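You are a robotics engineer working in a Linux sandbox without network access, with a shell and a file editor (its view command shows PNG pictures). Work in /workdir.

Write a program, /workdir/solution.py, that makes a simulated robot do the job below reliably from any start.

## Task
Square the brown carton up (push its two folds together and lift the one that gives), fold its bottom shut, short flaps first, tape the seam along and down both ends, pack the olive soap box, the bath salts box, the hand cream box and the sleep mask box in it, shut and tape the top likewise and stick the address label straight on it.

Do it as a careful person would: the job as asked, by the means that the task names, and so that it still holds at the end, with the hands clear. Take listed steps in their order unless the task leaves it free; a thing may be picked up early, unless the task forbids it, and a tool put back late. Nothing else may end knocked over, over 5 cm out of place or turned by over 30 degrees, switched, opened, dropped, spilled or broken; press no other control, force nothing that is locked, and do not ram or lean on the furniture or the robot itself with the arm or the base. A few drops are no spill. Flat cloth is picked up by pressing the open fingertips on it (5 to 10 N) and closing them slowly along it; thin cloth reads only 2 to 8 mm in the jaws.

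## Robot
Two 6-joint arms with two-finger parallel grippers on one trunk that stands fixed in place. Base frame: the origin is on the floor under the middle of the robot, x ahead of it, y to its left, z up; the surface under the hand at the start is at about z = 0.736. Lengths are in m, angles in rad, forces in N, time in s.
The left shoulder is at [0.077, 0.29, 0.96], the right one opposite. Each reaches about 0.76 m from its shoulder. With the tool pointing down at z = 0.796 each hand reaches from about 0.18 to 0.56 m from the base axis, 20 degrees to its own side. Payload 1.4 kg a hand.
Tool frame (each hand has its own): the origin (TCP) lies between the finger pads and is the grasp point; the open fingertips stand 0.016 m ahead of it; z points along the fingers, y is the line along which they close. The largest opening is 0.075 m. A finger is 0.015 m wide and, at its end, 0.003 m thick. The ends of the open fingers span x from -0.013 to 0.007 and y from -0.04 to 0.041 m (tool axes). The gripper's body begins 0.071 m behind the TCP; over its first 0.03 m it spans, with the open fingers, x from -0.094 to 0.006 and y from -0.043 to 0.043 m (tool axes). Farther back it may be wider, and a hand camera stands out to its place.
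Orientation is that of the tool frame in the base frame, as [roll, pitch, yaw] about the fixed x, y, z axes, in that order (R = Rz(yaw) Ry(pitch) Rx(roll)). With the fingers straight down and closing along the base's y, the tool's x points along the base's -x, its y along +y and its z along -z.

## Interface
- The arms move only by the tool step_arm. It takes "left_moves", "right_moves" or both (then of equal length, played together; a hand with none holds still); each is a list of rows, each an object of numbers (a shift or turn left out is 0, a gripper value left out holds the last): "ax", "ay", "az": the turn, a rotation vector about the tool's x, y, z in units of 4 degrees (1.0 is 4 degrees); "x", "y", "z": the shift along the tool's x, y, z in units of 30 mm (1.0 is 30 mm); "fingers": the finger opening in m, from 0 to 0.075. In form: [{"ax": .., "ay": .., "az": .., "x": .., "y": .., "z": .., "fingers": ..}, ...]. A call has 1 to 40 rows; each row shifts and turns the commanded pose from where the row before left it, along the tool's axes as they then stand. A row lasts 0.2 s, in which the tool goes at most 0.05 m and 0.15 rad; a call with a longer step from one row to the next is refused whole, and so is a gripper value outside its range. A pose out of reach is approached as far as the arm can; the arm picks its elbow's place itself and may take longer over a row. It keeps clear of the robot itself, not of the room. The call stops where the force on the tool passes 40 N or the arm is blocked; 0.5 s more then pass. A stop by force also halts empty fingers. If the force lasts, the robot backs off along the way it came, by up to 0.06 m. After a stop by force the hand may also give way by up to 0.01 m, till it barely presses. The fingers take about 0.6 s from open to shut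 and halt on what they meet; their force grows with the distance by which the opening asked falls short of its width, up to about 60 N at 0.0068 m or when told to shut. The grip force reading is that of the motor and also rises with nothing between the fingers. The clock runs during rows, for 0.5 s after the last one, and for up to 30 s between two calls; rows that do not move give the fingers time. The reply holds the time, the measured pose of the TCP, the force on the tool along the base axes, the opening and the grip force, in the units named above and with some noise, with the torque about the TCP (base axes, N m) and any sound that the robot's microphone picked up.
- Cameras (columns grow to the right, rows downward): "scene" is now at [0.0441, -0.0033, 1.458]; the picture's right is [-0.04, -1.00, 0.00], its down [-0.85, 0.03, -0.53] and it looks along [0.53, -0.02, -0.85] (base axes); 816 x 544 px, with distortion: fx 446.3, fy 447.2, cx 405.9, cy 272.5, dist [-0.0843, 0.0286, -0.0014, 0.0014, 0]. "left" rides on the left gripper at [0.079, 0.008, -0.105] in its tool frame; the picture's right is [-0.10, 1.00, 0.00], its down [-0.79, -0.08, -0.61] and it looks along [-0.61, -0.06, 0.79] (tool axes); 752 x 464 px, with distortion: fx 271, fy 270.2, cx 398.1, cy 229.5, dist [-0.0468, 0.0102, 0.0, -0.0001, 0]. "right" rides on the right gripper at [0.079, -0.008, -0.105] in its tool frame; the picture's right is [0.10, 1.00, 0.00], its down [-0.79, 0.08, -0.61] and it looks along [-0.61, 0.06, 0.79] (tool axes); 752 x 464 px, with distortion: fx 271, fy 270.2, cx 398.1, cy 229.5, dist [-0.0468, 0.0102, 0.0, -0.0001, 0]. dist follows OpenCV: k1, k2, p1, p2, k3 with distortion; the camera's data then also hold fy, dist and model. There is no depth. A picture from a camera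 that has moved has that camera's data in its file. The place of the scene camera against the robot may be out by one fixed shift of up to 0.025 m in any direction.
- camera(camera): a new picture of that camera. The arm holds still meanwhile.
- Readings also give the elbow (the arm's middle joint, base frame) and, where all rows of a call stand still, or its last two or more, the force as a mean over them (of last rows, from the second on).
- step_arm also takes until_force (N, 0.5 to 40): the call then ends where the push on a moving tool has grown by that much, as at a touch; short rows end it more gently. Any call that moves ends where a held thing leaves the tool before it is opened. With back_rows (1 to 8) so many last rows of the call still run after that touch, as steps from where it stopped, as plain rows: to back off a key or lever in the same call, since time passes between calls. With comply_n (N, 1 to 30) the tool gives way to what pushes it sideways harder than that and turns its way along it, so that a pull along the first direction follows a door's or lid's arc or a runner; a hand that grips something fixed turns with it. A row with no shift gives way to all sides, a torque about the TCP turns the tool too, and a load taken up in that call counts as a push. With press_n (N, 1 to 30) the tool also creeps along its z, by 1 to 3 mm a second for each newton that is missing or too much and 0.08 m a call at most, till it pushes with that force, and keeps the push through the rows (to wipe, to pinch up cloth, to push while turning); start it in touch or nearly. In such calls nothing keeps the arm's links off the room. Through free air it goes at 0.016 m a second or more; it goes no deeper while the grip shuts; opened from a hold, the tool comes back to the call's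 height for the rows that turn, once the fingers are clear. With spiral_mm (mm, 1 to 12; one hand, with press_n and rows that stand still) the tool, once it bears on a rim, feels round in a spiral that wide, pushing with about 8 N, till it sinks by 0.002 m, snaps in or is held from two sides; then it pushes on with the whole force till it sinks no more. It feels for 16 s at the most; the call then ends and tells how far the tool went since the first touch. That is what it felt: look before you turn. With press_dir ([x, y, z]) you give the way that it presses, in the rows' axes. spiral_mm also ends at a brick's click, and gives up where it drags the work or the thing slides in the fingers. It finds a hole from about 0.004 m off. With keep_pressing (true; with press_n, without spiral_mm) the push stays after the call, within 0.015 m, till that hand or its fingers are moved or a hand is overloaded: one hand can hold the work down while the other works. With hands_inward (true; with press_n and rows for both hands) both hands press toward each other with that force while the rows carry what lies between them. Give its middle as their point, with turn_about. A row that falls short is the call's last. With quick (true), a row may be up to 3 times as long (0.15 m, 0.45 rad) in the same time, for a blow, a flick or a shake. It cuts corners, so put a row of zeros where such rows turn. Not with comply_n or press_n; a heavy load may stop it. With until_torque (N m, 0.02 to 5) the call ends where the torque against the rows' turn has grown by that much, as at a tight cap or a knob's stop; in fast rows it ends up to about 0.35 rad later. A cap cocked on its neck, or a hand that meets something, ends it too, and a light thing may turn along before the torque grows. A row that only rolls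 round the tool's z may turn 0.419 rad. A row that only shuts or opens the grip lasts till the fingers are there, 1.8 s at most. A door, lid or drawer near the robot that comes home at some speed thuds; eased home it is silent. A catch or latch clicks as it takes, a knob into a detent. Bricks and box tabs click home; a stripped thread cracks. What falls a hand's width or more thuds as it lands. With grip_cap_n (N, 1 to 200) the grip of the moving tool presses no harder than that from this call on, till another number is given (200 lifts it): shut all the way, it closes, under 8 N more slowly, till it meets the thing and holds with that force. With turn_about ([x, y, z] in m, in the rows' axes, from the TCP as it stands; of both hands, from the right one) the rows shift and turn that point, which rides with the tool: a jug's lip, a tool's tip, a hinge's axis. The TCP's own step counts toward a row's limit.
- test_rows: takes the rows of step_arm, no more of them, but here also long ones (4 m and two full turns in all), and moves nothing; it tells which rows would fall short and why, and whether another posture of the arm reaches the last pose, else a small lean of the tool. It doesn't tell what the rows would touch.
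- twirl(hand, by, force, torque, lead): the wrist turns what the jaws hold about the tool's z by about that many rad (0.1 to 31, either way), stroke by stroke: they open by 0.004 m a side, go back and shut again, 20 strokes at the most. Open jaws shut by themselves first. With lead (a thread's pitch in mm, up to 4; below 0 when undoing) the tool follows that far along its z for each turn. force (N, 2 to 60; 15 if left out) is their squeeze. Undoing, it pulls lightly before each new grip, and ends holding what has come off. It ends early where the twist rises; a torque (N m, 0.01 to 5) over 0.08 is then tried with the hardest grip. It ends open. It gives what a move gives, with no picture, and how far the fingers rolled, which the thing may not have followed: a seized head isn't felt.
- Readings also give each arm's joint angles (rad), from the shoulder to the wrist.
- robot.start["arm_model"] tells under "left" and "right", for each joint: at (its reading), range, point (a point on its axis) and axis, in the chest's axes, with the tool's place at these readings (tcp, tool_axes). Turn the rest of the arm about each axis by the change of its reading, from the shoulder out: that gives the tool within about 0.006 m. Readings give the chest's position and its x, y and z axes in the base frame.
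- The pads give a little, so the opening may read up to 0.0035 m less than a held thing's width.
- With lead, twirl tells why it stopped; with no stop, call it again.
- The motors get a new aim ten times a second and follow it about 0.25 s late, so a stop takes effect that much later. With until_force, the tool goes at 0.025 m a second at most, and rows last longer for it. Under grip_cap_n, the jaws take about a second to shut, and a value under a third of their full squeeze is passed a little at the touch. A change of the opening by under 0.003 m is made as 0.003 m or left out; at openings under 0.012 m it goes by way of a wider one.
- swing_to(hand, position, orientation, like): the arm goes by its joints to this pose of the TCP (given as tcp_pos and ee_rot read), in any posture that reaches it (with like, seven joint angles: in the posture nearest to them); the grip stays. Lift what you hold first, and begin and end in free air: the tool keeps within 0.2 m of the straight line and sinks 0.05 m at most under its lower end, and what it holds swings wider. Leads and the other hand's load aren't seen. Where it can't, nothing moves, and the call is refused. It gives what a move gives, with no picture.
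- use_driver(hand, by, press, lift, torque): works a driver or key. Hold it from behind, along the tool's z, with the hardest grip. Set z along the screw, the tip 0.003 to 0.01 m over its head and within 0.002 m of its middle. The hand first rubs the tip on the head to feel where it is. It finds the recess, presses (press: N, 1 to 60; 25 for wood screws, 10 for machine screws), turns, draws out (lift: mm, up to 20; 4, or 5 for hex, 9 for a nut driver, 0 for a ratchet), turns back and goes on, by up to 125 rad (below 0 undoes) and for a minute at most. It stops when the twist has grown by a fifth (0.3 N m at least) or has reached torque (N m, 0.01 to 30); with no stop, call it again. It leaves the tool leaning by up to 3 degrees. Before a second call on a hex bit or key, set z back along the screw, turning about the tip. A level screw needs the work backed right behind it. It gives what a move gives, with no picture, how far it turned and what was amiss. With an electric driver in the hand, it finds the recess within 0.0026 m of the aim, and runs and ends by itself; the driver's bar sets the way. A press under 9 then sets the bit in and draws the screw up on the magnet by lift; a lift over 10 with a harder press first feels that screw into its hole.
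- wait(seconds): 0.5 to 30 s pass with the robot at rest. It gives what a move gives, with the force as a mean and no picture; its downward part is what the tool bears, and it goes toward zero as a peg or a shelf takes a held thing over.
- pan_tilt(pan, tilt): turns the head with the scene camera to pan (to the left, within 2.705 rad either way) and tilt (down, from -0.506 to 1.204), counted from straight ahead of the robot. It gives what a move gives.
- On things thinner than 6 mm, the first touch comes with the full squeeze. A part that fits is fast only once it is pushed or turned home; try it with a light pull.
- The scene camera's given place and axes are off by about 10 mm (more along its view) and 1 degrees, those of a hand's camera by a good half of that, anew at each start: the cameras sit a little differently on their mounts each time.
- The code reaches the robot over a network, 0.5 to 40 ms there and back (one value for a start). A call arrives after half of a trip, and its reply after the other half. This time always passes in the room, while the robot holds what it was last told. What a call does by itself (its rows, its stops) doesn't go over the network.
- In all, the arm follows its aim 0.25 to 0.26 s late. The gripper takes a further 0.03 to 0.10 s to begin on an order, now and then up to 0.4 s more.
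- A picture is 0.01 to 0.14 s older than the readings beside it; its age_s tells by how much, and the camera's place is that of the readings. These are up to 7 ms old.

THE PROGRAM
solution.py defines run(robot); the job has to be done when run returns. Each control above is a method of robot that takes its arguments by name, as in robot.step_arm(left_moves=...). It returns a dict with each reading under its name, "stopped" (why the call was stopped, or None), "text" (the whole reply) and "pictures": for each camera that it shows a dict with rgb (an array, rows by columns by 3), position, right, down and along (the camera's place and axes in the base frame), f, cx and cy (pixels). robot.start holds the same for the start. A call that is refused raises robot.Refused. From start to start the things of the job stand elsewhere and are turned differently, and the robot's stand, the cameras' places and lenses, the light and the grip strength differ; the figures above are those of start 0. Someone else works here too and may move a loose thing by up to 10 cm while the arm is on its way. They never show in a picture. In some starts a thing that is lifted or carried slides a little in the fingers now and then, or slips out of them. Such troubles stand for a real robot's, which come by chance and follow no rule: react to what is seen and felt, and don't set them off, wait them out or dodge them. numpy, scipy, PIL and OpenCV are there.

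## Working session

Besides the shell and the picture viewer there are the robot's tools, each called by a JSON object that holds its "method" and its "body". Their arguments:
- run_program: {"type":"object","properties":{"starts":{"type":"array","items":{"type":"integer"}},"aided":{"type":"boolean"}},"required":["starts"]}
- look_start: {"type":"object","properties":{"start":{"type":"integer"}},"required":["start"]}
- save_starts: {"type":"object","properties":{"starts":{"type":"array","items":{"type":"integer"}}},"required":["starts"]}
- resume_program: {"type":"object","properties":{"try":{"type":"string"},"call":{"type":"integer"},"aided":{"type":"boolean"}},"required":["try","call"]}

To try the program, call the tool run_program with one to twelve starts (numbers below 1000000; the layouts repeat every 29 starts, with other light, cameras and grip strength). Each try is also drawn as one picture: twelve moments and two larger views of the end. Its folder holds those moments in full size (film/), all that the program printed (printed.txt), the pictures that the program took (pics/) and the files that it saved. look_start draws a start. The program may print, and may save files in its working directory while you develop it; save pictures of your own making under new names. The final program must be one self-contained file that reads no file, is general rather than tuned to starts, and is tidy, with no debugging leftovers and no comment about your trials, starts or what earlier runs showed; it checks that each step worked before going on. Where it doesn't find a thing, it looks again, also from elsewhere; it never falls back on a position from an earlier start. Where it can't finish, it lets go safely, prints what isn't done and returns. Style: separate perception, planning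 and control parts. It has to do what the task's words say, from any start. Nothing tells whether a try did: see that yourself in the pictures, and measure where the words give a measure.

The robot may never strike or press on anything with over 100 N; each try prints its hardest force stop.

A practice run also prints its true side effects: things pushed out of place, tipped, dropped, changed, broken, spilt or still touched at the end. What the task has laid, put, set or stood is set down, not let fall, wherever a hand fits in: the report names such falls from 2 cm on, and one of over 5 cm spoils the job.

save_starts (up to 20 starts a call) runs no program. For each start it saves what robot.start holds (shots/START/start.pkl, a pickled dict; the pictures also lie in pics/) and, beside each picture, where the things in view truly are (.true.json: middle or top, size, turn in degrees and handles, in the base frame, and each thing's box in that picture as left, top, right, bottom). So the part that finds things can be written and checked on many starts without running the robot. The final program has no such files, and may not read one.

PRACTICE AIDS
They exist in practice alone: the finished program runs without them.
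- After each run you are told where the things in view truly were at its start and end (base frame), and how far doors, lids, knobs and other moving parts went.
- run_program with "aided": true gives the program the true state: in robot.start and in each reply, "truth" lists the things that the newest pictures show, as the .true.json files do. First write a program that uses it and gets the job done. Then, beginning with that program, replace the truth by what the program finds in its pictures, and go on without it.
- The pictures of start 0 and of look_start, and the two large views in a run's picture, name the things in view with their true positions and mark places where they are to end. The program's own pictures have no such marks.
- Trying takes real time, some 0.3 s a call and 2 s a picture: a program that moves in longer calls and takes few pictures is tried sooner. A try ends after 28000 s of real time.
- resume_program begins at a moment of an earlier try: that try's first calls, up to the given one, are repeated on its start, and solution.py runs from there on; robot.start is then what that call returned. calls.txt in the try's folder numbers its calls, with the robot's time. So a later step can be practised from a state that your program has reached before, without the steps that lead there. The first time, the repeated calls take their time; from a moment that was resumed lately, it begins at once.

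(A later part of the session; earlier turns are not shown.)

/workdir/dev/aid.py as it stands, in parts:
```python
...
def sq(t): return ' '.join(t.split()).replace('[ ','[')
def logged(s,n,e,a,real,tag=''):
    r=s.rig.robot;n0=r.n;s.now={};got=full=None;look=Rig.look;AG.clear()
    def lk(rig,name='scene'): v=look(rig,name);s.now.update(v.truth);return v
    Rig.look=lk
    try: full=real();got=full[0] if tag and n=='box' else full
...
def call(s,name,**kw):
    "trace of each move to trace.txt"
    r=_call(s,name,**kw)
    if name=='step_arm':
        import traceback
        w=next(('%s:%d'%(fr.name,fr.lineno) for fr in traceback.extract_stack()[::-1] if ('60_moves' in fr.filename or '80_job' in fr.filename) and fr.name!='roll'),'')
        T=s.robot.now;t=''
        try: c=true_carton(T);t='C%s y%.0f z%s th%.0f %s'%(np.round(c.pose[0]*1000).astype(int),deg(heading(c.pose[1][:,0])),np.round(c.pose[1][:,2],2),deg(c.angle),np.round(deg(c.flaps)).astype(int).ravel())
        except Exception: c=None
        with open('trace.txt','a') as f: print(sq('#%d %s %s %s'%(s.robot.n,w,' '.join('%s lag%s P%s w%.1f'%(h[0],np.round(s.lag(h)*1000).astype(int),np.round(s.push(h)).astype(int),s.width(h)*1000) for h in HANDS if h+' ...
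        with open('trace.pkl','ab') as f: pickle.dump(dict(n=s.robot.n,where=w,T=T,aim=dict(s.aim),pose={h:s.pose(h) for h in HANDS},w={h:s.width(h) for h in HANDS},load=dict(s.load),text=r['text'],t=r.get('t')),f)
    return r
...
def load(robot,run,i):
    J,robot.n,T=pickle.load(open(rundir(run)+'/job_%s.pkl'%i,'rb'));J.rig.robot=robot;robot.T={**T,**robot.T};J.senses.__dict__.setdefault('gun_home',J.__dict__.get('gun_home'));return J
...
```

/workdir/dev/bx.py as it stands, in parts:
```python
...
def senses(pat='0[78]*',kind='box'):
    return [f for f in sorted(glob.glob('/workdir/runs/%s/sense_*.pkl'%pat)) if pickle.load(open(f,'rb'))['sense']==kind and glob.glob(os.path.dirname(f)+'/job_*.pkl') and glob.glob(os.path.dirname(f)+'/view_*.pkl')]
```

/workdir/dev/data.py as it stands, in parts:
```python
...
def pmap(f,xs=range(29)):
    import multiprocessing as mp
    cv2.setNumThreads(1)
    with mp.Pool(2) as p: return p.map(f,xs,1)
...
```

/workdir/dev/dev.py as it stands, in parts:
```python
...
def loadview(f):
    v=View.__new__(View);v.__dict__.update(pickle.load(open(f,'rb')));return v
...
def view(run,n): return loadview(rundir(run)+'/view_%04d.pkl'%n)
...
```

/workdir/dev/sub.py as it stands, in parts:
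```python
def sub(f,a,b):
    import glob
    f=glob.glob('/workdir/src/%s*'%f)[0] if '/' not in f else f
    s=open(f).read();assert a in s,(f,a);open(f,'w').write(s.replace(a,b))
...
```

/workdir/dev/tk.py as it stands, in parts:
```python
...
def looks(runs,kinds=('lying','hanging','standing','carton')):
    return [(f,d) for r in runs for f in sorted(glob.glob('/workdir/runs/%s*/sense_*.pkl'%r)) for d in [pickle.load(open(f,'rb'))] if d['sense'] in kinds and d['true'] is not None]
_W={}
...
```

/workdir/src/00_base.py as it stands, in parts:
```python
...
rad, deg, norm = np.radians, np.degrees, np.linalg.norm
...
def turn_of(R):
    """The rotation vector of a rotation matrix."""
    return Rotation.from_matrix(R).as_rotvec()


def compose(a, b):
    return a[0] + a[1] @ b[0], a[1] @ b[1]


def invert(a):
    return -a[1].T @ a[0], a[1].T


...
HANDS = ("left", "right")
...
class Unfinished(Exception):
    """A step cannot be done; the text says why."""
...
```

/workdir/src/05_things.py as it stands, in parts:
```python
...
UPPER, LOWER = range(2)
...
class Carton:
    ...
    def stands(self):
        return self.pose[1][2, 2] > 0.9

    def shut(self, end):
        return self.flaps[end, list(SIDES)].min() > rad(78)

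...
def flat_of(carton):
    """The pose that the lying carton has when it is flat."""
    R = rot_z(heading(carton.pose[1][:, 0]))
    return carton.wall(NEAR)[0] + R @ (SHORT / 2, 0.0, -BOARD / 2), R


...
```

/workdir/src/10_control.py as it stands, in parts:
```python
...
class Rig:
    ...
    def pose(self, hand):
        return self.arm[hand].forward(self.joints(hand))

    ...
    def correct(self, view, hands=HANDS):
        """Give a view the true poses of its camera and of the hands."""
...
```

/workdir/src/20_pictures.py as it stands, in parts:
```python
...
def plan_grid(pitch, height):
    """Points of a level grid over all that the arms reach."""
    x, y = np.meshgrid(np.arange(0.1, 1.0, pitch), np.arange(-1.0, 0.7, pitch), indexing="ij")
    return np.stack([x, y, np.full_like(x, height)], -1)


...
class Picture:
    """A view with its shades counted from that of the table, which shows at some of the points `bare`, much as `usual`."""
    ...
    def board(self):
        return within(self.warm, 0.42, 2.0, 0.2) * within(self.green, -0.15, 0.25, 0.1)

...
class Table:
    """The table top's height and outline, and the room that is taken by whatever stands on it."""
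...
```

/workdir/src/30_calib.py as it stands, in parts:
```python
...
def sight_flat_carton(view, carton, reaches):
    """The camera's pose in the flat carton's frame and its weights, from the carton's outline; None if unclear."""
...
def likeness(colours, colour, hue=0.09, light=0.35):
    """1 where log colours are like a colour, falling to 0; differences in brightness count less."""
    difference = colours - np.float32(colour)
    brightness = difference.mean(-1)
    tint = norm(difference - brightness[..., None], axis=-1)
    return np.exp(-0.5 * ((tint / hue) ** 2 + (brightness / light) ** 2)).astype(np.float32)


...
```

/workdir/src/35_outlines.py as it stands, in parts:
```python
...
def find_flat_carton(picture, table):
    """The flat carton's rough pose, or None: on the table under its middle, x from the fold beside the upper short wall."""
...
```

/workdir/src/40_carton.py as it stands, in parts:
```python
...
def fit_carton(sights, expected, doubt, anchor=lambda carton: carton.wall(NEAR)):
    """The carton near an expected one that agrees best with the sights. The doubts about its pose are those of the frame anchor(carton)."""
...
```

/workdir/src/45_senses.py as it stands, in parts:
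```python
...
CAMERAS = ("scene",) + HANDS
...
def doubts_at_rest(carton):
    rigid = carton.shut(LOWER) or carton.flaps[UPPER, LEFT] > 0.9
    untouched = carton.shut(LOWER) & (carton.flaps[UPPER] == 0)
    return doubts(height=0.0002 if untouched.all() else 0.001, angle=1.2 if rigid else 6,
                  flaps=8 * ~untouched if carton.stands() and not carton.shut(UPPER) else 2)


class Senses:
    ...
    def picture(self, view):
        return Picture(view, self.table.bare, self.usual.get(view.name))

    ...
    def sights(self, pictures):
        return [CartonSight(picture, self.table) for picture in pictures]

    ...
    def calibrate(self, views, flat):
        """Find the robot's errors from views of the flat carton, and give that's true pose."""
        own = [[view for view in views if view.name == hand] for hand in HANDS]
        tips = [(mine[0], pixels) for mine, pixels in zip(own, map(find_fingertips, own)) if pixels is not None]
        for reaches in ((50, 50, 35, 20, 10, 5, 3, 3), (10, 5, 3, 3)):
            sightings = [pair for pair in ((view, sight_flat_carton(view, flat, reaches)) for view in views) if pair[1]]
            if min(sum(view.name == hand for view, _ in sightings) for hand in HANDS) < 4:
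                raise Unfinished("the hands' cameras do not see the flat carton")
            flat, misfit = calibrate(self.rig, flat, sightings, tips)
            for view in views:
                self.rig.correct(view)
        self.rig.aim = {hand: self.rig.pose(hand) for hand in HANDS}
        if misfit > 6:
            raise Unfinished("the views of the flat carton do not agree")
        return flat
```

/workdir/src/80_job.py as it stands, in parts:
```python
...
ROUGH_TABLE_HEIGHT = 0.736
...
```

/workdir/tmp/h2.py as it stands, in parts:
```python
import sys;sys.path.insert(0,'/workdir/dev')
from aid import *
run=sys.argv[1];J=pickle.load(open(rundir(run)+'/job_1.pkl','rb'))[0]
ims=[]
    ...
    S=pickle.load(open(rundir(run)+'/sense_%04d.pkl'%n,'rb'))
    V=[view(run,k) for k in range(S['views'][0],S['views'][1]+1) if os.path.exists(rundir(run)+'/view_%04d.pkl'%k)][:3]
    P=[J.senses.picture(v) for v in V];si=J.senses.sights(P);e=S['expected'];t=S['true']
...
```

View /workdir/tmp/m0.png

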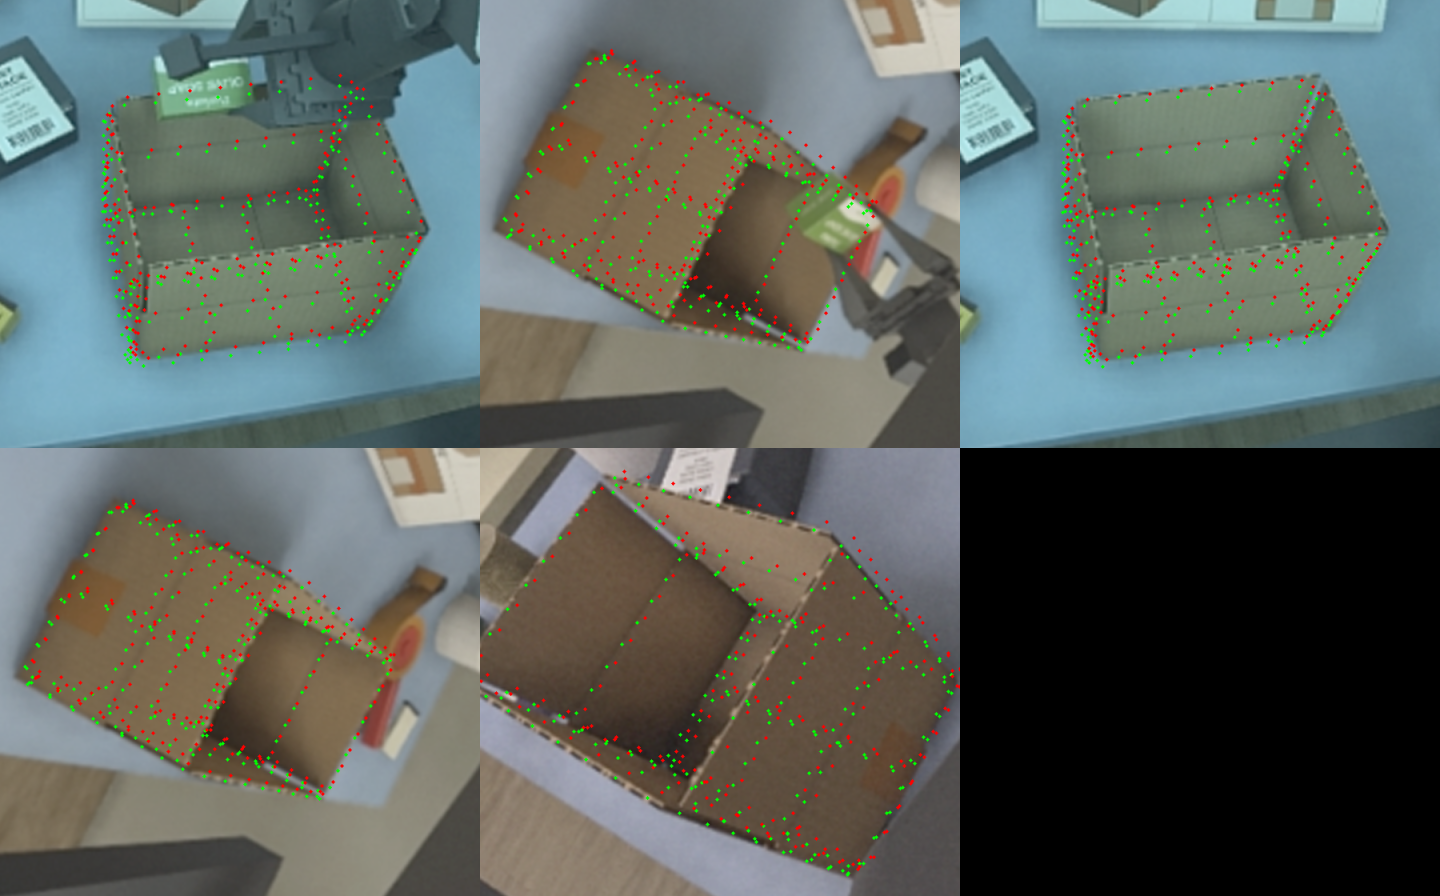

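```bash
cd /workdir && cat src/30_calib.py && cat dev/data.py
```

```text
# ======================================================================================
# Perception: the flat carton, and the robot's own errors
# ======================================================================================

def nudged(pose, x):
    """A pose shifted by x[:3] and turned on the spot by x[3:]."""
    return pose[0] + x[:3], turn(x[3:6]) @ pose[1]


def flat_outline():
    """Points on the outline of the flat carton's upper face and in its slits, their normals, and which are slits."""
    half, slit = (LONG + SHORT) / 2, (SHORT - LONG) / 2
    short, long = SHORT_HINGE + FLAP, LONG_HINGE + FLAP
    lines = [((-half, -0.046), (-half, 0.046), -X, False), ((half, -0.05), (half, 0.05), X, False)]
    for s in (-1, 1):
        lines += [((INSET - half, s * short), (slit - INSET, s * short), s * Y, False),
                  ((slit + INSET, s * long), (half - INSET, s * long), s * Y, False),
                  ((INSET - half, s * 0.05), (INSET - half, s * short), -X, False),
                  ((half - INSET, s * 0.054), (half - INSET, s * long), X, False),
                  ((slit, s * 0.055), (slit, s * 0.122), X, True)]
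    points, normals, slits = [], [], []
    for a, b, normal, is_slit in lines:
        count = int(norm(np.subtract(a, b)) / 0.008)
        for x, y in np.linspace(a, b, 2 * count + 1)[1::2]:
            points.append((x, y, np.interp(x, (-half, slit), (0.008, 0.0136))))
            normals.append(normal)
            slits.append(is_slit)
    return np.array(points), np.array(normals), np.array(slits)


def across(view, points, along, pose=None):
    """Pixels of points on lines, and the unit normals of those lines in the picture."""
    pixels = view.project(points, pose)
    tangent = view.project(points + 0.002 * along, pose) - pixels
    tangent /= np.maximum(norm(tangent, axis=1), 1e-9)[:, None]
    return pixels, np.column_stack([-tangent[:, 1], tangent[:, 0]])


def sight_flat_carton(view, carton, reaches):
    """The camera's pose in the flat carton's frame and its weights, from the carton's outline; None if unclear."""
    points, normals, slits = flat_outline()
    colours, visible = log_colours(view, 0.6), unhidden(view)
    smooth = cv2.GaussianBlur(view.rgb.astype(np.float32), (0, 0), 0.5)
    start = compose(invert(carton), view.pose)
    inside = view.project([(x, y, 0.013) for x in np.arange(-0.14, 0.15, 0.02) for y in np.arange(-0.08, 0.09, 0.02)], start)
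    board = sample(colours, inside)[sample(visible, inside) > 0.99]
    board = board[board[:, 0] - board[:, 2] > 0.2]
    if len(board) < 10:
        return None
    alike = likeness(colours, np.median(board, 0))
    x = np.zeros(6)
    for reach in reaches:
        pose = nudged(start, x)
        pixels, n = across(view, points, np.cross(normals, UP), pose)
        n *= np.sign(np.sum(n * (view.project(points + 0.002 * normals, pose) - pixels), 1))[:, None]
        coarse = reach > 5
        pitch, k = (1.0 if coarse else 0.25), 6
        offsets = np.arange(-reach - k * pitch, reach + k * pitch + 0.01, pitch)
        lines = pixels[:, None] + n[:, None] * offsets[:, None]
        shown, profile = sample(visible, lines) > 0.99, sample(smooth, lines)
        inner = sample(alike, lines) if coarse else -norm(profile - profile[:, :4].mean(1, keepdims=True), axis=2) / 40
        sums, j = np.cumsum(np.pad(inner, ((0, 0), (1, 0))), 1), np.arange(k, len(offsets) - k)
        score = (sums[:, j] - sums[:, j - k] - sums[:, j + k + 1] + sums[:, j + 1]) / k
        grey = profile[slits].mean(2)
        score[slits] = 0 if coarse else (grey[:, j - k] + grey[:, j + k] - 2 * grey[:, j]) / 60
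        score *= shown[:, j - k] & shown[:, j] & shown[:, j + k]
        best = score.argmax(1)
        good = (score.max(1) > 0.3) & (coarse | ((best > 0) & (best < len(j) - 1)))
        if good.sum() < 30:
            return None
        edges, sigma = (pixels + n * offsets[j[best]][:, None])[good], max(reach / 8, 0.4)

        def misses(x):
            return np.sum((view.project(points[good], nudged(start, x)) - edges) * n[good], 1)

        fit = least_squares(lambda x: np.r_[misses(x) / sigma, x / np.repeat([0.04, 0.12], 3)], x, loss="cauchy", x_scale=0.01)
        x = fit.x
    close = np.abs(misses(x)) < 1
    if close.sum() < 60:
        return None
    J = fit.jac[:len(close)][close]
    covariance = 4 * np.linalg.inv(J.T @ J + 1e-3 * np.eye(6)) + np.diag(np.repeat([0.0006, 0.002], 3) ** 2)
    return nudged(start, x), np.linalg.inv(np.linalg.cholesky(covariance))


def fingertip_model(width):
    return np.array([(0.004, s * (width / 2 + 0.002), 0.016) for s in (-1, 1)])


def likeness(colours, colour, hue=0.09, light=0.35):
    """1 where log colours are like a colour, falling to 0; differences in brightness count less."""
    difference = colours - np.float32(colour)
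    brightness = difference.mean(-1)
    tint = norm(difference - brightness[..., None], axis=-1)
    return np.exp(-0.5 * ((tint / hue) ** 2 + (brightness / light) ** 2)).astype(np.float32)


def find_fingertips(views):
    """Pixels of the two open fingertips, from pictures of one hand camera with changing backgrounds."""
    view = views[0]
    pose = NOMINAL[view.name].forward(view.q[view.name])
    colours = np.array([log_colours(v, 0.6) for v in views])
    tips = []
    for tip in fingertip_model(view.widths[view.name]):
        root = view.project(place(pose, tip * vec(-2.0, 1.15, -1.25)), view.told).astype(int)
        x0, y0 = view.project(place(pose, tip), view.told).astype(int) - (35, 40)
        own = np.median(colours[:, root[1] - 3:root[1] + 4, root[0] - 3:root[0] + 4], axis=(1, 2))
        finger = np.mean([likeness(c[y0:y0 + 85, x0:x0 + 70], o, 0.1, 0.4) for c, o in zip(colours, own)], 0)
        floor, peak = np.median(finger[:10]), np.percentile(finger[-15:], 90)
        _, labels = cv2.connectedComponents(np.uint8(finger > (floor + peak) / 2))
        label = np.bincount(labels[-1], minlength=2)[1:].argmax() + 1
        rows, columns = np.nonzero(labels == label)
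        if not len(rows) or rows.min() < 3 or np.sum(rows == rows.min() + 2) > 12:
            return None
        tips.append((columns[rows <= rows.min() + 2].mean() + x0, rows.min() + y0 - 0.5))
    return np.array(tips)


def calibrate(rig, carton, sightings, tips):
    """Fit the robot's errors and the flat carton's pose to sightings of the carton and of the fingertips."""
    per_arm = np.r_[rad([0.4, 0.4, 0.4, 2.5, 2.0, 2.5]), 0.003, 0.005, 0.002, 0.005, 0.005, 0.007, rad([0.5] * 3)]
    spread = np.r_[per_arm, per_arm, [0.012] * 3, rad([1.2] * 3), 0.03, 0.03, 0.02, 0.1]

    def adopt(x):
        for hand, errors in zip(HANDS, (x[:15], x[15:30])):
            arm, home = TrueArm(hand, offset=errors[:6]), rig.home[hand]
            at_home = NOMINAL[hand].forward(home)[0] - arm.forward(arm.from_reading(home))[0]
            rig.arm[hand], rig.mount[hand] = TrueArm(hand, at_home + errors[6:9], errors[:6]), errors[9:]
        rig.mount["scene"] = x[30:36]
        return carton[0] + x[36:39], rot_z(x[39]) @ carton[1]

    def misses(z):
        frame = invert(adopt(z * spread))
        parts = [z]
        for view, (seen, weights) in sightings:
            rig.correct(view, [] if view.name == "scene" else [view.name])
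            p, R = compose(frame, view.pose)
            parts.append(weights @ np.r_[p - seen[0], turn_of(R @ seen[1].T)])
        for view, pixels in tips:
            rig.correct(view, [] if view.name == "scene" else [view.name])
            parts.append((view.project(place(view.hands[view.name], fingertip_model(view.widths[view.name]))) - pixels).ravel() / 1.2)
        return np.concatenate(parts)

    fit = least_squares(misses, np.zeros(len(spread)), loss="soft_l1", f_scale=1.5, max_nfev=15)
    return adopt(fit.x * spread), np.sqrt(np.mean(fit.fun[len(spread):] ** 2))
from dev import *
def sdir(s): return os.path.dirname(sorted(glob.glob('/workdir/runs/0[56][901]_start%d/snap_seen.pkl'%s))[-1])
def raw(s):
    d=sdir(s);rig,f,n,T=pickle.load(open(d+'/snap_seen.pkl','rb'));V=[loadview(x) for x in sorted(glob.glob(d+'/view_*.pkl'))];return rig,f,V,T
def cal(s):
    "calibrated rig, flat pose, views, truth"
    rig,f,V,T=raw(s);rig.arm,rig.mount,f=pickle.load(open('/workdir/tmp/cal%d.pkl'%s,'rb'))
    for v in V: rig.correct(v)
    for h in HANDS: rig.aim[h]=rig.pose(h)
    return rig,f,V,T
def pmap(f,xs=range(29)):
    import multiprocessing as mp
    cv2.setNumThreads(1)
    with mp.Pool(2) as p: return p.map(f,xs,1)
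CORN=np.array(list(itertools.product((-1,1),repeat=3)),float)
def pics(s):
    rig,f,V,T=cal(s);p=Picture(V[-1],plan_grid(.01,.736)[25:55,50:130].reshape(-1,3));tb=Table(p,f[0][2])
    return rig,f,[Picture(v,tb.bare) for v in V],T,tb
def gauge(f,T):
    "maps true poses into the calibrated frame"
    c=true_carton(T);return compose(f,invert((vec(*c.pose[0][:2],true_flat(T)[0][2]),rot_z(heading(c.pose[1][:,0])))))
```

```bash
cd /workdir && cat > tmp/h3.py <<'E'
import sys;sys.path.insert(0,'/workdir/dev')
from aid import *
from data import pmap
def one(d):
    run=os.path.basename(d)
    try: J,n,T=pickle.load(open(d+'/job_1.pkl','rb'))
    except Exception: return ''
    flat=flat_of(J.carton);o='%s flat %s'%(run,np.round(flat[0],2))
    V=[loadview(f) for f in sorted(glob.glob(d+'/view_*.pkl')) if int(f[-8:-4])<=n];V=[v for v in V if v.name=='scene']
    for v in V:
        J.rig.correct(v);s=sight_flat_carton(v,flat,(10,5,3,3))
        if not s: o+=' | none';continue
        p,R=compose(invert(flat),v.pose);e=np.r_[p-s[0][0],turn_of(R@s[0][1].T)];C=np.linalg.inv(s[1].T@s[1])
        o+=' | d%s sd%s chi%.1f'%(np.round(e[:3]*1000).astype(int),np.round(np.sqrt(np.diag(C))[:3]*1000).astype(int),norm(s[1]@e))
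    m=J.rig.mount['scene'];o+=' mount %s %s'%(np.round(m[:3]*1000).astype(int),np.round(deg(m[3:]),1))
    for f in sorted(glob.glob(d+'/sense_*.pkl')):
        S=pickle.load(open(f,'rb'));t=S['true']
        if S['sense']=='carton' and S['find'] and t is not None and S['got'] is not None and S['got'].shut(LOWER) and S['got'].stands():
            V=[loadview(d+'/view_%04d.pkl'%k) for k in range(S['views'][0],S['views'][1]+1) if os.path.exists(d+'/view_%04d.pkl'%k)][:3]
            for s in J.senses.sights([J.senses.picture(v) for v in V]):
                c=fit_carton([s],S['got'],doubts_at_rest(S['got']));o+=' %s%s'%(s.view.name[0],np.round((c.pose[0]-t.pose[0])[:2]*1000).astype(int))
            break
    return sq(o)
for o in pmap(one,sorted(sum((glob.glob('/workdir/runs/'+g) for g in sys.argv[1:]),[]))):
    if o: print(o.replace('_start','_'))
E
python3 tmp/h3.py '108_*' '110_*' '101_*'
```

```text
101_101 flat [0.41 -0.22 0.74] | d[1 0 0] sd[4 3 3] chi0.3 | d[0 0 0] sd[4 3 3] chi0.1 mount [-10 15 -23] [-0.7 0.2 0.3] s[1 0] l[3 -3] r[-2 -1]
101_102 flat [0.5 -0.29 0.75] | d[0 0 0] sd[5 3 4] chi0.1 | d[0 0 1] sd[5 3 4] chi0.3 mount [1 -6 16] [0.3 -0. 0.1] s[-1 1] l[0 -6] r[1 1]
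101_103 flat [0.51 -0.23 0.74] | d[0 0 0] sd[4 2 3] chi0.2 | d[0 0 0] sd[4 2 3] chi0.1 mount [21 4 -6] [0.5 0.7 0.5] s[0 1] l[-1 1] r[-2 2]
101_104 flat [0.48 -0.34 0.74] | d[1 0 1] sd[3 4 5] chi0.3 | d[0 -1 -1] sd[3 4 5] chi0.4 mount [-10 -4 15] [0.3 0.4 -0.6] s[2 0] l[3 -1] r[0 2]
101_105 flat [0.52 -0.24 0.75] | d[1 0 0] sd[5 3 4] chi0.2 | d[0 0 0] sd[4 3 4] chi0.2 mount [-5 9 -9] [-0. 0.5 1.1] s[1 1] l[2 -3] r[-1 0]
101_106 flat [0.5 -0.23 0.74] | d[1 0 0] sd[4 3 4] chi0.4 | d[1 0 2] sd[4 3 4] chi0.5 mount [-18 4 5] [-1.3 1. 0.6] s[1 0] l[3 0] r[-1 -1]
101_107 flat [0.46 -0.22 0.74] | d[1 0 0] sd[5 3 4] chi0.3 | d[1 -1 0] sd[5 3 4] chi0.3 mount [-28 -1 -13] [-0.2 -0.3 -0.1] s[1 2] l[3 4] r[-2 2]
101_108 flat [0.51 -0.12 0.73] | d[0 0 0] sd[5 2 3] chi0.2 | d[-1 0 0] sd[5 2 3] chi0.1 mount [-1 22 -15] [-0.6 -0.7 -0.7] s[1 1] l[0 -5] r[-4 -3]
101_109 flat [0.46 -0.17 0.74] | d[0 0 0] sd[3 3 3] chi0.2 | d[0 0 0] sd[3 3 3] chi0.2 mount [-19 0 -3] [-0.6 0.2 0.5] s[1 0] l[0 3] r[1 0]
101_110 flat [0.41 -0.24 0.74] | d[0 0 0] sd[4 3 3] chi0.2 | d[0 0 0] sd[4 3 3] chi0.2 mount [5 -9 12] [-0.7 0.1 -0.4] s[2 1] l[4 -1] r[1 7]
101_111 flat [0.48 -0.15 0.74] | d[0 0 0] sd[4 2 3] chi0.1 | d[0 0 0] sd[4 2 3] chi0.1 mount [-9 -1 10] [-0.3 1.1 0.3] s[0 0] l[2 -1] r[-4 0]
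101_112 flat [0.48 -0.3 0.74] | d[1 0 0] sd[4 3 4] chi0.2 | d[0 0 0] sd[4 3 4] chi0.1 mount [-4 12 -12] [0. -0. -1.3] s[0 2] l[2 0] r[-1 1]
108_126 flat [0.51 -0.32 0.75] | d[1 0 0] sd[5 2 3] chi0.3 | d[1 0 0] sd[5 3 3] chi0.2 mount [-12 -8 -14] [-0.1 -0.2 -0.7] s[-1 0] l[1 -2] r[-7 -6]
108_129 flat [0.38 -0.14 0.73] | d[1 0 1] sd[4 4 4] chi0.3 | d[0 -1 -1] sd[4 4 3] chi0.2 mount [-13 -2 -8] [1. 0.4 0.6] s[1 1] l[0 -2] r[-1 2]
108_133 flat [0.48 -0.34 0.74] | d[0 1 1] sd[3 4 5] chi0.2 | d[0 1 1] sd[3 4 5] chi0.3 mount [0 10 13] [0.5 -0.3 -0.5] s[2 0] l[1 -4] r[1 3]
108_137 flat [0.51 -0.12 0.73] | d[1 0 0] sd[5 3 3] chi0.1 | d[0 -1 -1] sd[5 3 3] chi0.4 mount [8 -11 13] [-0.9 0.3 1. ] s[0 0] l[1 -2] r[-3 -1]
108_143 flat [0.45 -0.29 0.73] | d[1 0 0] sd[5 3 3] chi0.3 | d[1 0 0] sd[5 3 3] chi0.2 mount [-11 8 -6] [-0.6 0.4 0.1] s[1 0] l[1 -9] r[0 2]
108_147 flat [0.52 -0.2 0.74] | d[0 0 0] sd[5 3 3] chi0.1 | d[1 0 1] sd[5 2 3] chi0.3 mount [-11 5 -1] [0.5 -0.2 0.3] s[1 0] l[0 2] r[2 0]
108_153 flat [0.45 -0.28 0.74] | d[0 -1 0] sd[3 4 5] chi0.2 | d[0 1 0] sd[3 3 5] chi0.4 mount [1 -2 -2] [0.5 1.3 0.9]
108_173 flat [0.48 -0.29 0.74] | d[-1 0 -1] sd[3 3 4] chi0.4 | d[0 0 0] sd[3 3 4] chi0.2 mount [13 5 -9] [-0.9 0.1 0.9] s[0 2] l[2 3] r[-1 1]
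108_177 flat [0.39 -0.35 0.74] | d[0 0 0] sd[3 3 4] chi0.1 | d[0 -1 -1] sd[4 3 4] chi0.2 mount [4 0 23] [-0.6 -0.8 -0.1] s[0 2] l[3 0] r[-1 6]
108_208 flat [0.51 -0.14 0.74] | d[0 0 -1] sd[5 3 4] chi0.3 | d[1 0 0] sd[5 3 4] chi0.2 mount [-3 -11 0] [0.1 0.3 0.7] s[-1 1] l[2 3] r[-6 -4]
110_125 flat [0.47 -0.27 0.75] | none | none mount [0 0 0] [0. -0. 0.] s[9 -9] l[2 1] r[1 4]
110_127 flat [0.52 -0.26 0.74] | d[-1 0 0] sd[5 3 4] chi0.2 | d[-1 0 0] sd[5 3 4] chi0.3 mount [9 -13 15] [-0.2 0.1 -0.4] s[-1 2] l[0 1] r[1 0]
110_128 flat [0.53 -0.28 0.74] | d[0 0 0] sd[4 3 4] chi0.1 | d[0 0 0] sd[4 3 4] chi0.2 mount [-6 -14 8] [0.5 0.5 -0.5] s[-1 1] l[0 4] r[-6 -3]
110_130 flat [0.41 -0.21 0.74] | d[-1 -1 -1] sd[5 3 3] chi0.4 | d[1 0 0] sd[5 3 3] chi0.3 mount [7 -10 0] [-0.1 1.1 0.1] s[1 1] l[1 -2] r[-2 2]
110_131 flat [0.5 -0.3 0.75] | d[1 0 1] sd[4 2 3] chi0.4 | d[1 -1 0] sd[4 2 3] chi0.5 mount [-18 -13 19] [-0.4 1. -0.4] s[-1 1] l[1 0] r[0 0]
110_132 flat [0.51 -0.23 0.74] | d[0 0 0] sd[4 3 4] chi0.2 | d[0 0 1] sd[4 3 4] chi0.2 mount [0 10 -9] [0.7 0.4 -0.8] s[-1 2] l[1 1] r[0 3]
110_145 flat [0.41 -0.24 0.74] | d[-1 0 0] sd[5 3 3] chi0.2 | d[-1 0 -1] sd[5 3 3] chi0.3 mount [14 -2 -10] [0.5 0.6 -0.6] s[1 1] l[1 -1] r[-2 5]
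110_146 flat [0.48 -0.23 0.73] | d[0 0 0] sd[4 4 5] chi0.1 | d[-1 0 0] sd[4 4 5] chi0.2 mount [13 3 -11] [0. -0. 0.1] s[2 0] l[0 -3] r[0 3]
110_149 flat [0.48 -0.26 0.74] | d[1 1 1] sd[4 3 4] chi0.3 | d[0 0 0] sd[4 3 4] chi0.2 mount [-13 10 -22] [0.3 -0.4 -0.7] s[0 2] l[-1 -1] r[0 3]
110_151 flat [0.47 -0.26 0.74] | d[0 0 0] sd[3 4 4] chi0.0 | d[0 -1 -1] sd[3 3 4] chi0.4 mount [-21 -3 -9] [-0.1 0.3 0. ] s[1 0] l[3 -1] r[3 7]
110_152 flat [0.39 -0.22 0.74] | d[-1 -1 -1] sd[4 4 4] chi0.3 | d[0 0 0] sd[4 4 3] chi0.1 mount [16 -8 6] [0.4 0.7 -0.6] s[1 1] l[1 -5] r[-2 5]
110_182 flat [0.45 -0.28 0.74] | d[0 0 0] sd[3 4 4] chi0.1 | d[0 -1 0] sd[3 4 5] chi0.3 mount [-18 -13 7] [0.8 -0. 0.2] s[2 1] l[1 -5] r[10 0]
```

```bash
cd /workdir && cat dev/sub.py && cat > tmp/e.py <<'E'
import sys;sys.path.insert(0,'/workdir/dev')
from sub import *
sub('30','''    board = board[board[:, 0] - board[:, 2] > 0.2]
    if len(board) < 10:
        return None
    alike = likeness(colours, np.median(board, 0))
''','''    if len(board) < 15:
        return None
    warmth = board[:, 0] - board[:, 2]
    alike = likeness(colours, np.median(board[warmth > np.percentile(warmth, 80) - 0.25], 0))
''')
sub('45','''            if min(sum(view.name == hand for view, _ in sightings) for hand in HANDS) < 4:
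                raise Unfinished("the hands' cameras do not see the flat carton")
''','''            for camera, least in zip(CAMERAS, (1, 4, 4)):
                if sum(view.name == camera for view, _ in sightings) < least:
                    raise Unfinished("the %s camera does not see the flat carton" % camera)
''')
E
python3 tmp/e.py; cat > tmp/h4.py <<'E'
import sys;sys.path.insert(0,'/workdir/dev')
from aid import *
from data import pmap
def one(d):
    run=os.path.basename(d)
    try: J,n,T=pickle.load(open(d+'/job_1.pkl','rb'))
    except Exception: return ''
    V=[loadview(f) for f in sorted(glob.glob(d+'/view_*.pkl')) if int(f[-8:-4])<=n]
    first=Picture(V[0],plan_grid(0.01, ROUGH_TABLE_HEIGHT)[25:55, 50:130].reshape(-1, 3));flat=find_flat_carton(first,Table(first,ROUGH_TABLE_HEIGHT))
    ok=[v.name for v in V if sight_flat_carton(v,flat,(50, 50, 35, 20, 10, 5, 3, 3))]
    return sq('%s %s %s'%(run[4:],[ok.count(c) for c in CAMERAS],[int(J.senses.usual[c][1]*100) for c in CAMERAS])).replace(', ',',')
print(' | '.join(o.replace('start','') for o in pmap(one,sorted(sum((glob.glob('/workdir/runs/'+g) for g in sys.argv[1:]),[]))) if o))
E
time python3 tmp/h4.py '108_*' '110_*' '101_*' '098_*'
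```

```text
def sub(f,a,b):
    import glob
    f=glob.glob('/workdir/src/%s*'%f)[0] if '/' not in f else f
    s=open(f).read();assert a in s,(f,a);open(f,'w').write(s.replace(a,b))
def between(f,a,b,new):
    import glob
    f=glob.glob('/workdir/src/%s*'%f)[0] if '/' not in f else f
    s=open(f).read();i=s.index(a);j=s.index(b,i+1) if b else len(s);open(f,'w').write(s[:i]+new+s[j:])
100 [2,9,9] [-10,-15,-15] | 89 [2,10,8] [-20,-32,-18] | 90 [2,10,10] [-8,-8,-22] | 91 [2,11,9] [0,-17,-12] | 92 [2,10,8] [-27,-10,-13] | 93 [2,7,9] [0,-10,-6] | 94 [2,10,8] [-4,-17,-16] | 95 [2,11,10] [-6,-8,-13] | 96 [2,9,9] [-26,-23,-20] | 97 [2,10,8] [-8,-22,-21] | 98 [2,10,8] [-15,-26,-28] | 99 [2,10,8] [-17,3,-8] | 101 [2,10,7] [1,-11,-15] | 102 [2,9,10] [-20,-2,-18] | 103 [2,9,9] [-14,-23,-15] | 104 [2,9,9] [-1,-11,-23] | 105 [2,10,9] [-20,-11,-12] | 106 [2,10,10] [-13,-10,-18] | 107 [2,10,10] [-13,-9,-14] | 108 [2,11,8] [-11,-1,-17] | 109 [2,11,8] [-16,-8,-4] | 110 [2,10,9] [-14,-20,-22] | 111 [2,11,9] [-4,-3,-12] | 112 [2,10,9] [-30,-17,-14] | 126 [2,10,8] [-11,-9,-6] | 129 [2,8,9] [-6,-18,-10] | 133 [2,9,9] [-15,1,-13] | 137 [2,11,9] [-17,-11,-14] | 143 [2,10,9] [-21,-5,-19] | 147 [2,10,8] [-6,-15,-10] | 153 [2,11,8] [-33,-9,-8] | 173 [2,10,8] [-16,-19,-23] | 177 [2,10,8] [-13,-18,-19] | 208 [2,10,9] [-5,-17,-7] | 125 [2,10,8] [-58,-17,-17] | 127 [2,9,8] [-9,-17,-15] | 128 [2,10,9] [-13,-6,-17] | 130 [2,10,9] [-7,-15,-16] | 131 [2,9,9] [-10,-9,-12] | 132 [2,10,9] [-23,-22,-16] | 145 [2,10,10] [-16,-9,-15] | 146 [2,11,8] [-17,-16,-8] | 149 [2,10,9] [-11,-17,-4] | 151 [2,7,8] [-21,-8,-15] | 152 [2,10,9] [-8,-20,-15] | 182 [2,10,10] [-8,-1,-7]
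real	0m49.078s
user	1m29.571s
sys	0m4.042s
```

```bash
cd /workdir && grep -v "heard: rip" runs/110_start128/log.txt | cut -c1-260
```

```text
== step 1 at call 54 t 110 cpu 26
> #54 shift_flat (0.43 -0.21 -89) 
> #79 open_up (0.45 -0.20 -90) 
> #110 stand_up (0.45 -0.13 -89) 
== step 2 at call 148 t 291 cpu 71
> #148 move_gun (0.46 -0.58 39) 
  #160 stopped in row 3 (right hand): the force on the tool passed its limit at 80 N (the readings are from after the stop); the commanded pose is now the measured one
Trouble with shutting and taping the bottom: an arm was stopped: stopped in row 3 (right hand): the force on the tool passed its limit at 80 N (the readings are from after the stop); the commanded pose is now the measured one.
> #195 tuck (0.46 -0.12 -93) -1 fold_flaps:328 l.J5, 2 fold_flaps:329 l.J5
> #217 shift_open (0.46 -0.12 -87) 
> #232 fold (0.51 -0.18 -51) 
#258 carton d[2 -3 1] r[0 0 -1] th88 up[44 80 -2 69] lo[0 0 0 0] ERR d[0 1 -1] r[0 0 0] th1 up[2 -4 -1 -21] lo[-1 -1 0 0] ag0.83
> #274 tape (0.50 -0.18 -53) 
#278 gun d[-2 -1 0] r[0 0 0] ERR d[-8 -3 0] r[0 0 0]
#289 gun_grip d[0 0 1] r[0 -1 0] ERR d[4 0 -10] r[0 -3 0]
  #324 heard: snap
tape shares [None, 1.0, 1.0]
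== step 3 at call 340 t 663 cpu 187
> #340 shift_shut (0.49 -0.18 -56) 
> #362 lay_down (0.46 -0.09 -94) 
> #382 set_upright (0.43 -0.17 -95) 
== step 4 at call 401 t 816 cpu 247
> #401 move_box (0.43 0.02 -24) 
> #425 pack (-0.04 0.05 0) 
== step 5 at call 452 t 912 cpu 263
> #452 move_box (0.43 0.02 -24) 
> #473 pack (0.04 0.05 180) 
== step 6 at call 500 t 1003 cpu 280
> #500 move_box (0.43 -0.01 -19) 
> #522 pack (-0.05 -0.02 0) 
== step 7 at call 549 t 1113 cpu 315
> #549 draw_box (0.69 0.10 -44) 
> #579 move_box (0.43 0.00 -47) -17 pick_box:651 l.things, -16 pick_box:652 l.reach
Trouble with packing the sleep mask box: the arms have no room for it.
> #591 draw_box (0.66 0.08 -40) 
> #621 move_box (0.43 0.00 -47) -18 pick_box:652 l.things, -16 pick_box:651 l.things
Trouble with packing the sleep mask box: the arms have no room for it.
> #633 draw_box (0.64 0.07 -41) 
#636 box d[-3 -2 0] r[0 0 -7] ERR d[-4 -2 0] r[0 0 -5]
> #661 move_box (0.43 0.00 -47) -6 pick_box:651 l.things, -6 pick_box:652 l.things
#665 box d[-9 3 0] r[0 0 -3] ERR d[-12 0 0] r[0 0 -2]
Trouble with packing the sleep mask box: the work has moved out of reach.
> #682 draw_box (0.67 0.08 -43) 
> #701 move_box (0.43 0.00 -47) 
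> #724 pack (0.04 -0.02 180) 
== step 8 at call 749 t 1497 cpu 458
> #749 shift_open (0.47 -0.12 -86) 
> #763 tuck (0.47 -0.12 -87) 
> #784 fold (0.49 -0.14 -53) 
> #823 tape (0.49 -0.14 -54) 
  #853 heard: snap, rip
  #874 heard: snap, rip
  #875 heard: snap
tape shares [None, 1.0, 1.0]
== step 9 at call 891 t 1765 cpu 497
> #891 shift_shut (0.48 -0.16 -75) 
> #913 take_label  
> #921 show_label  
> #924 lay_label  
#944 find label d[0 1 -1] r[0 0 0] ERR d[3 -2 -8] r[-1 0 0]
> #944 smooth_label  
== step 10 at call 954 t 1893 cpu 511
> #954 move_gun (0.57 -0.56 -17) 
== step 11 at call 969 t 1920 cpu 513
```

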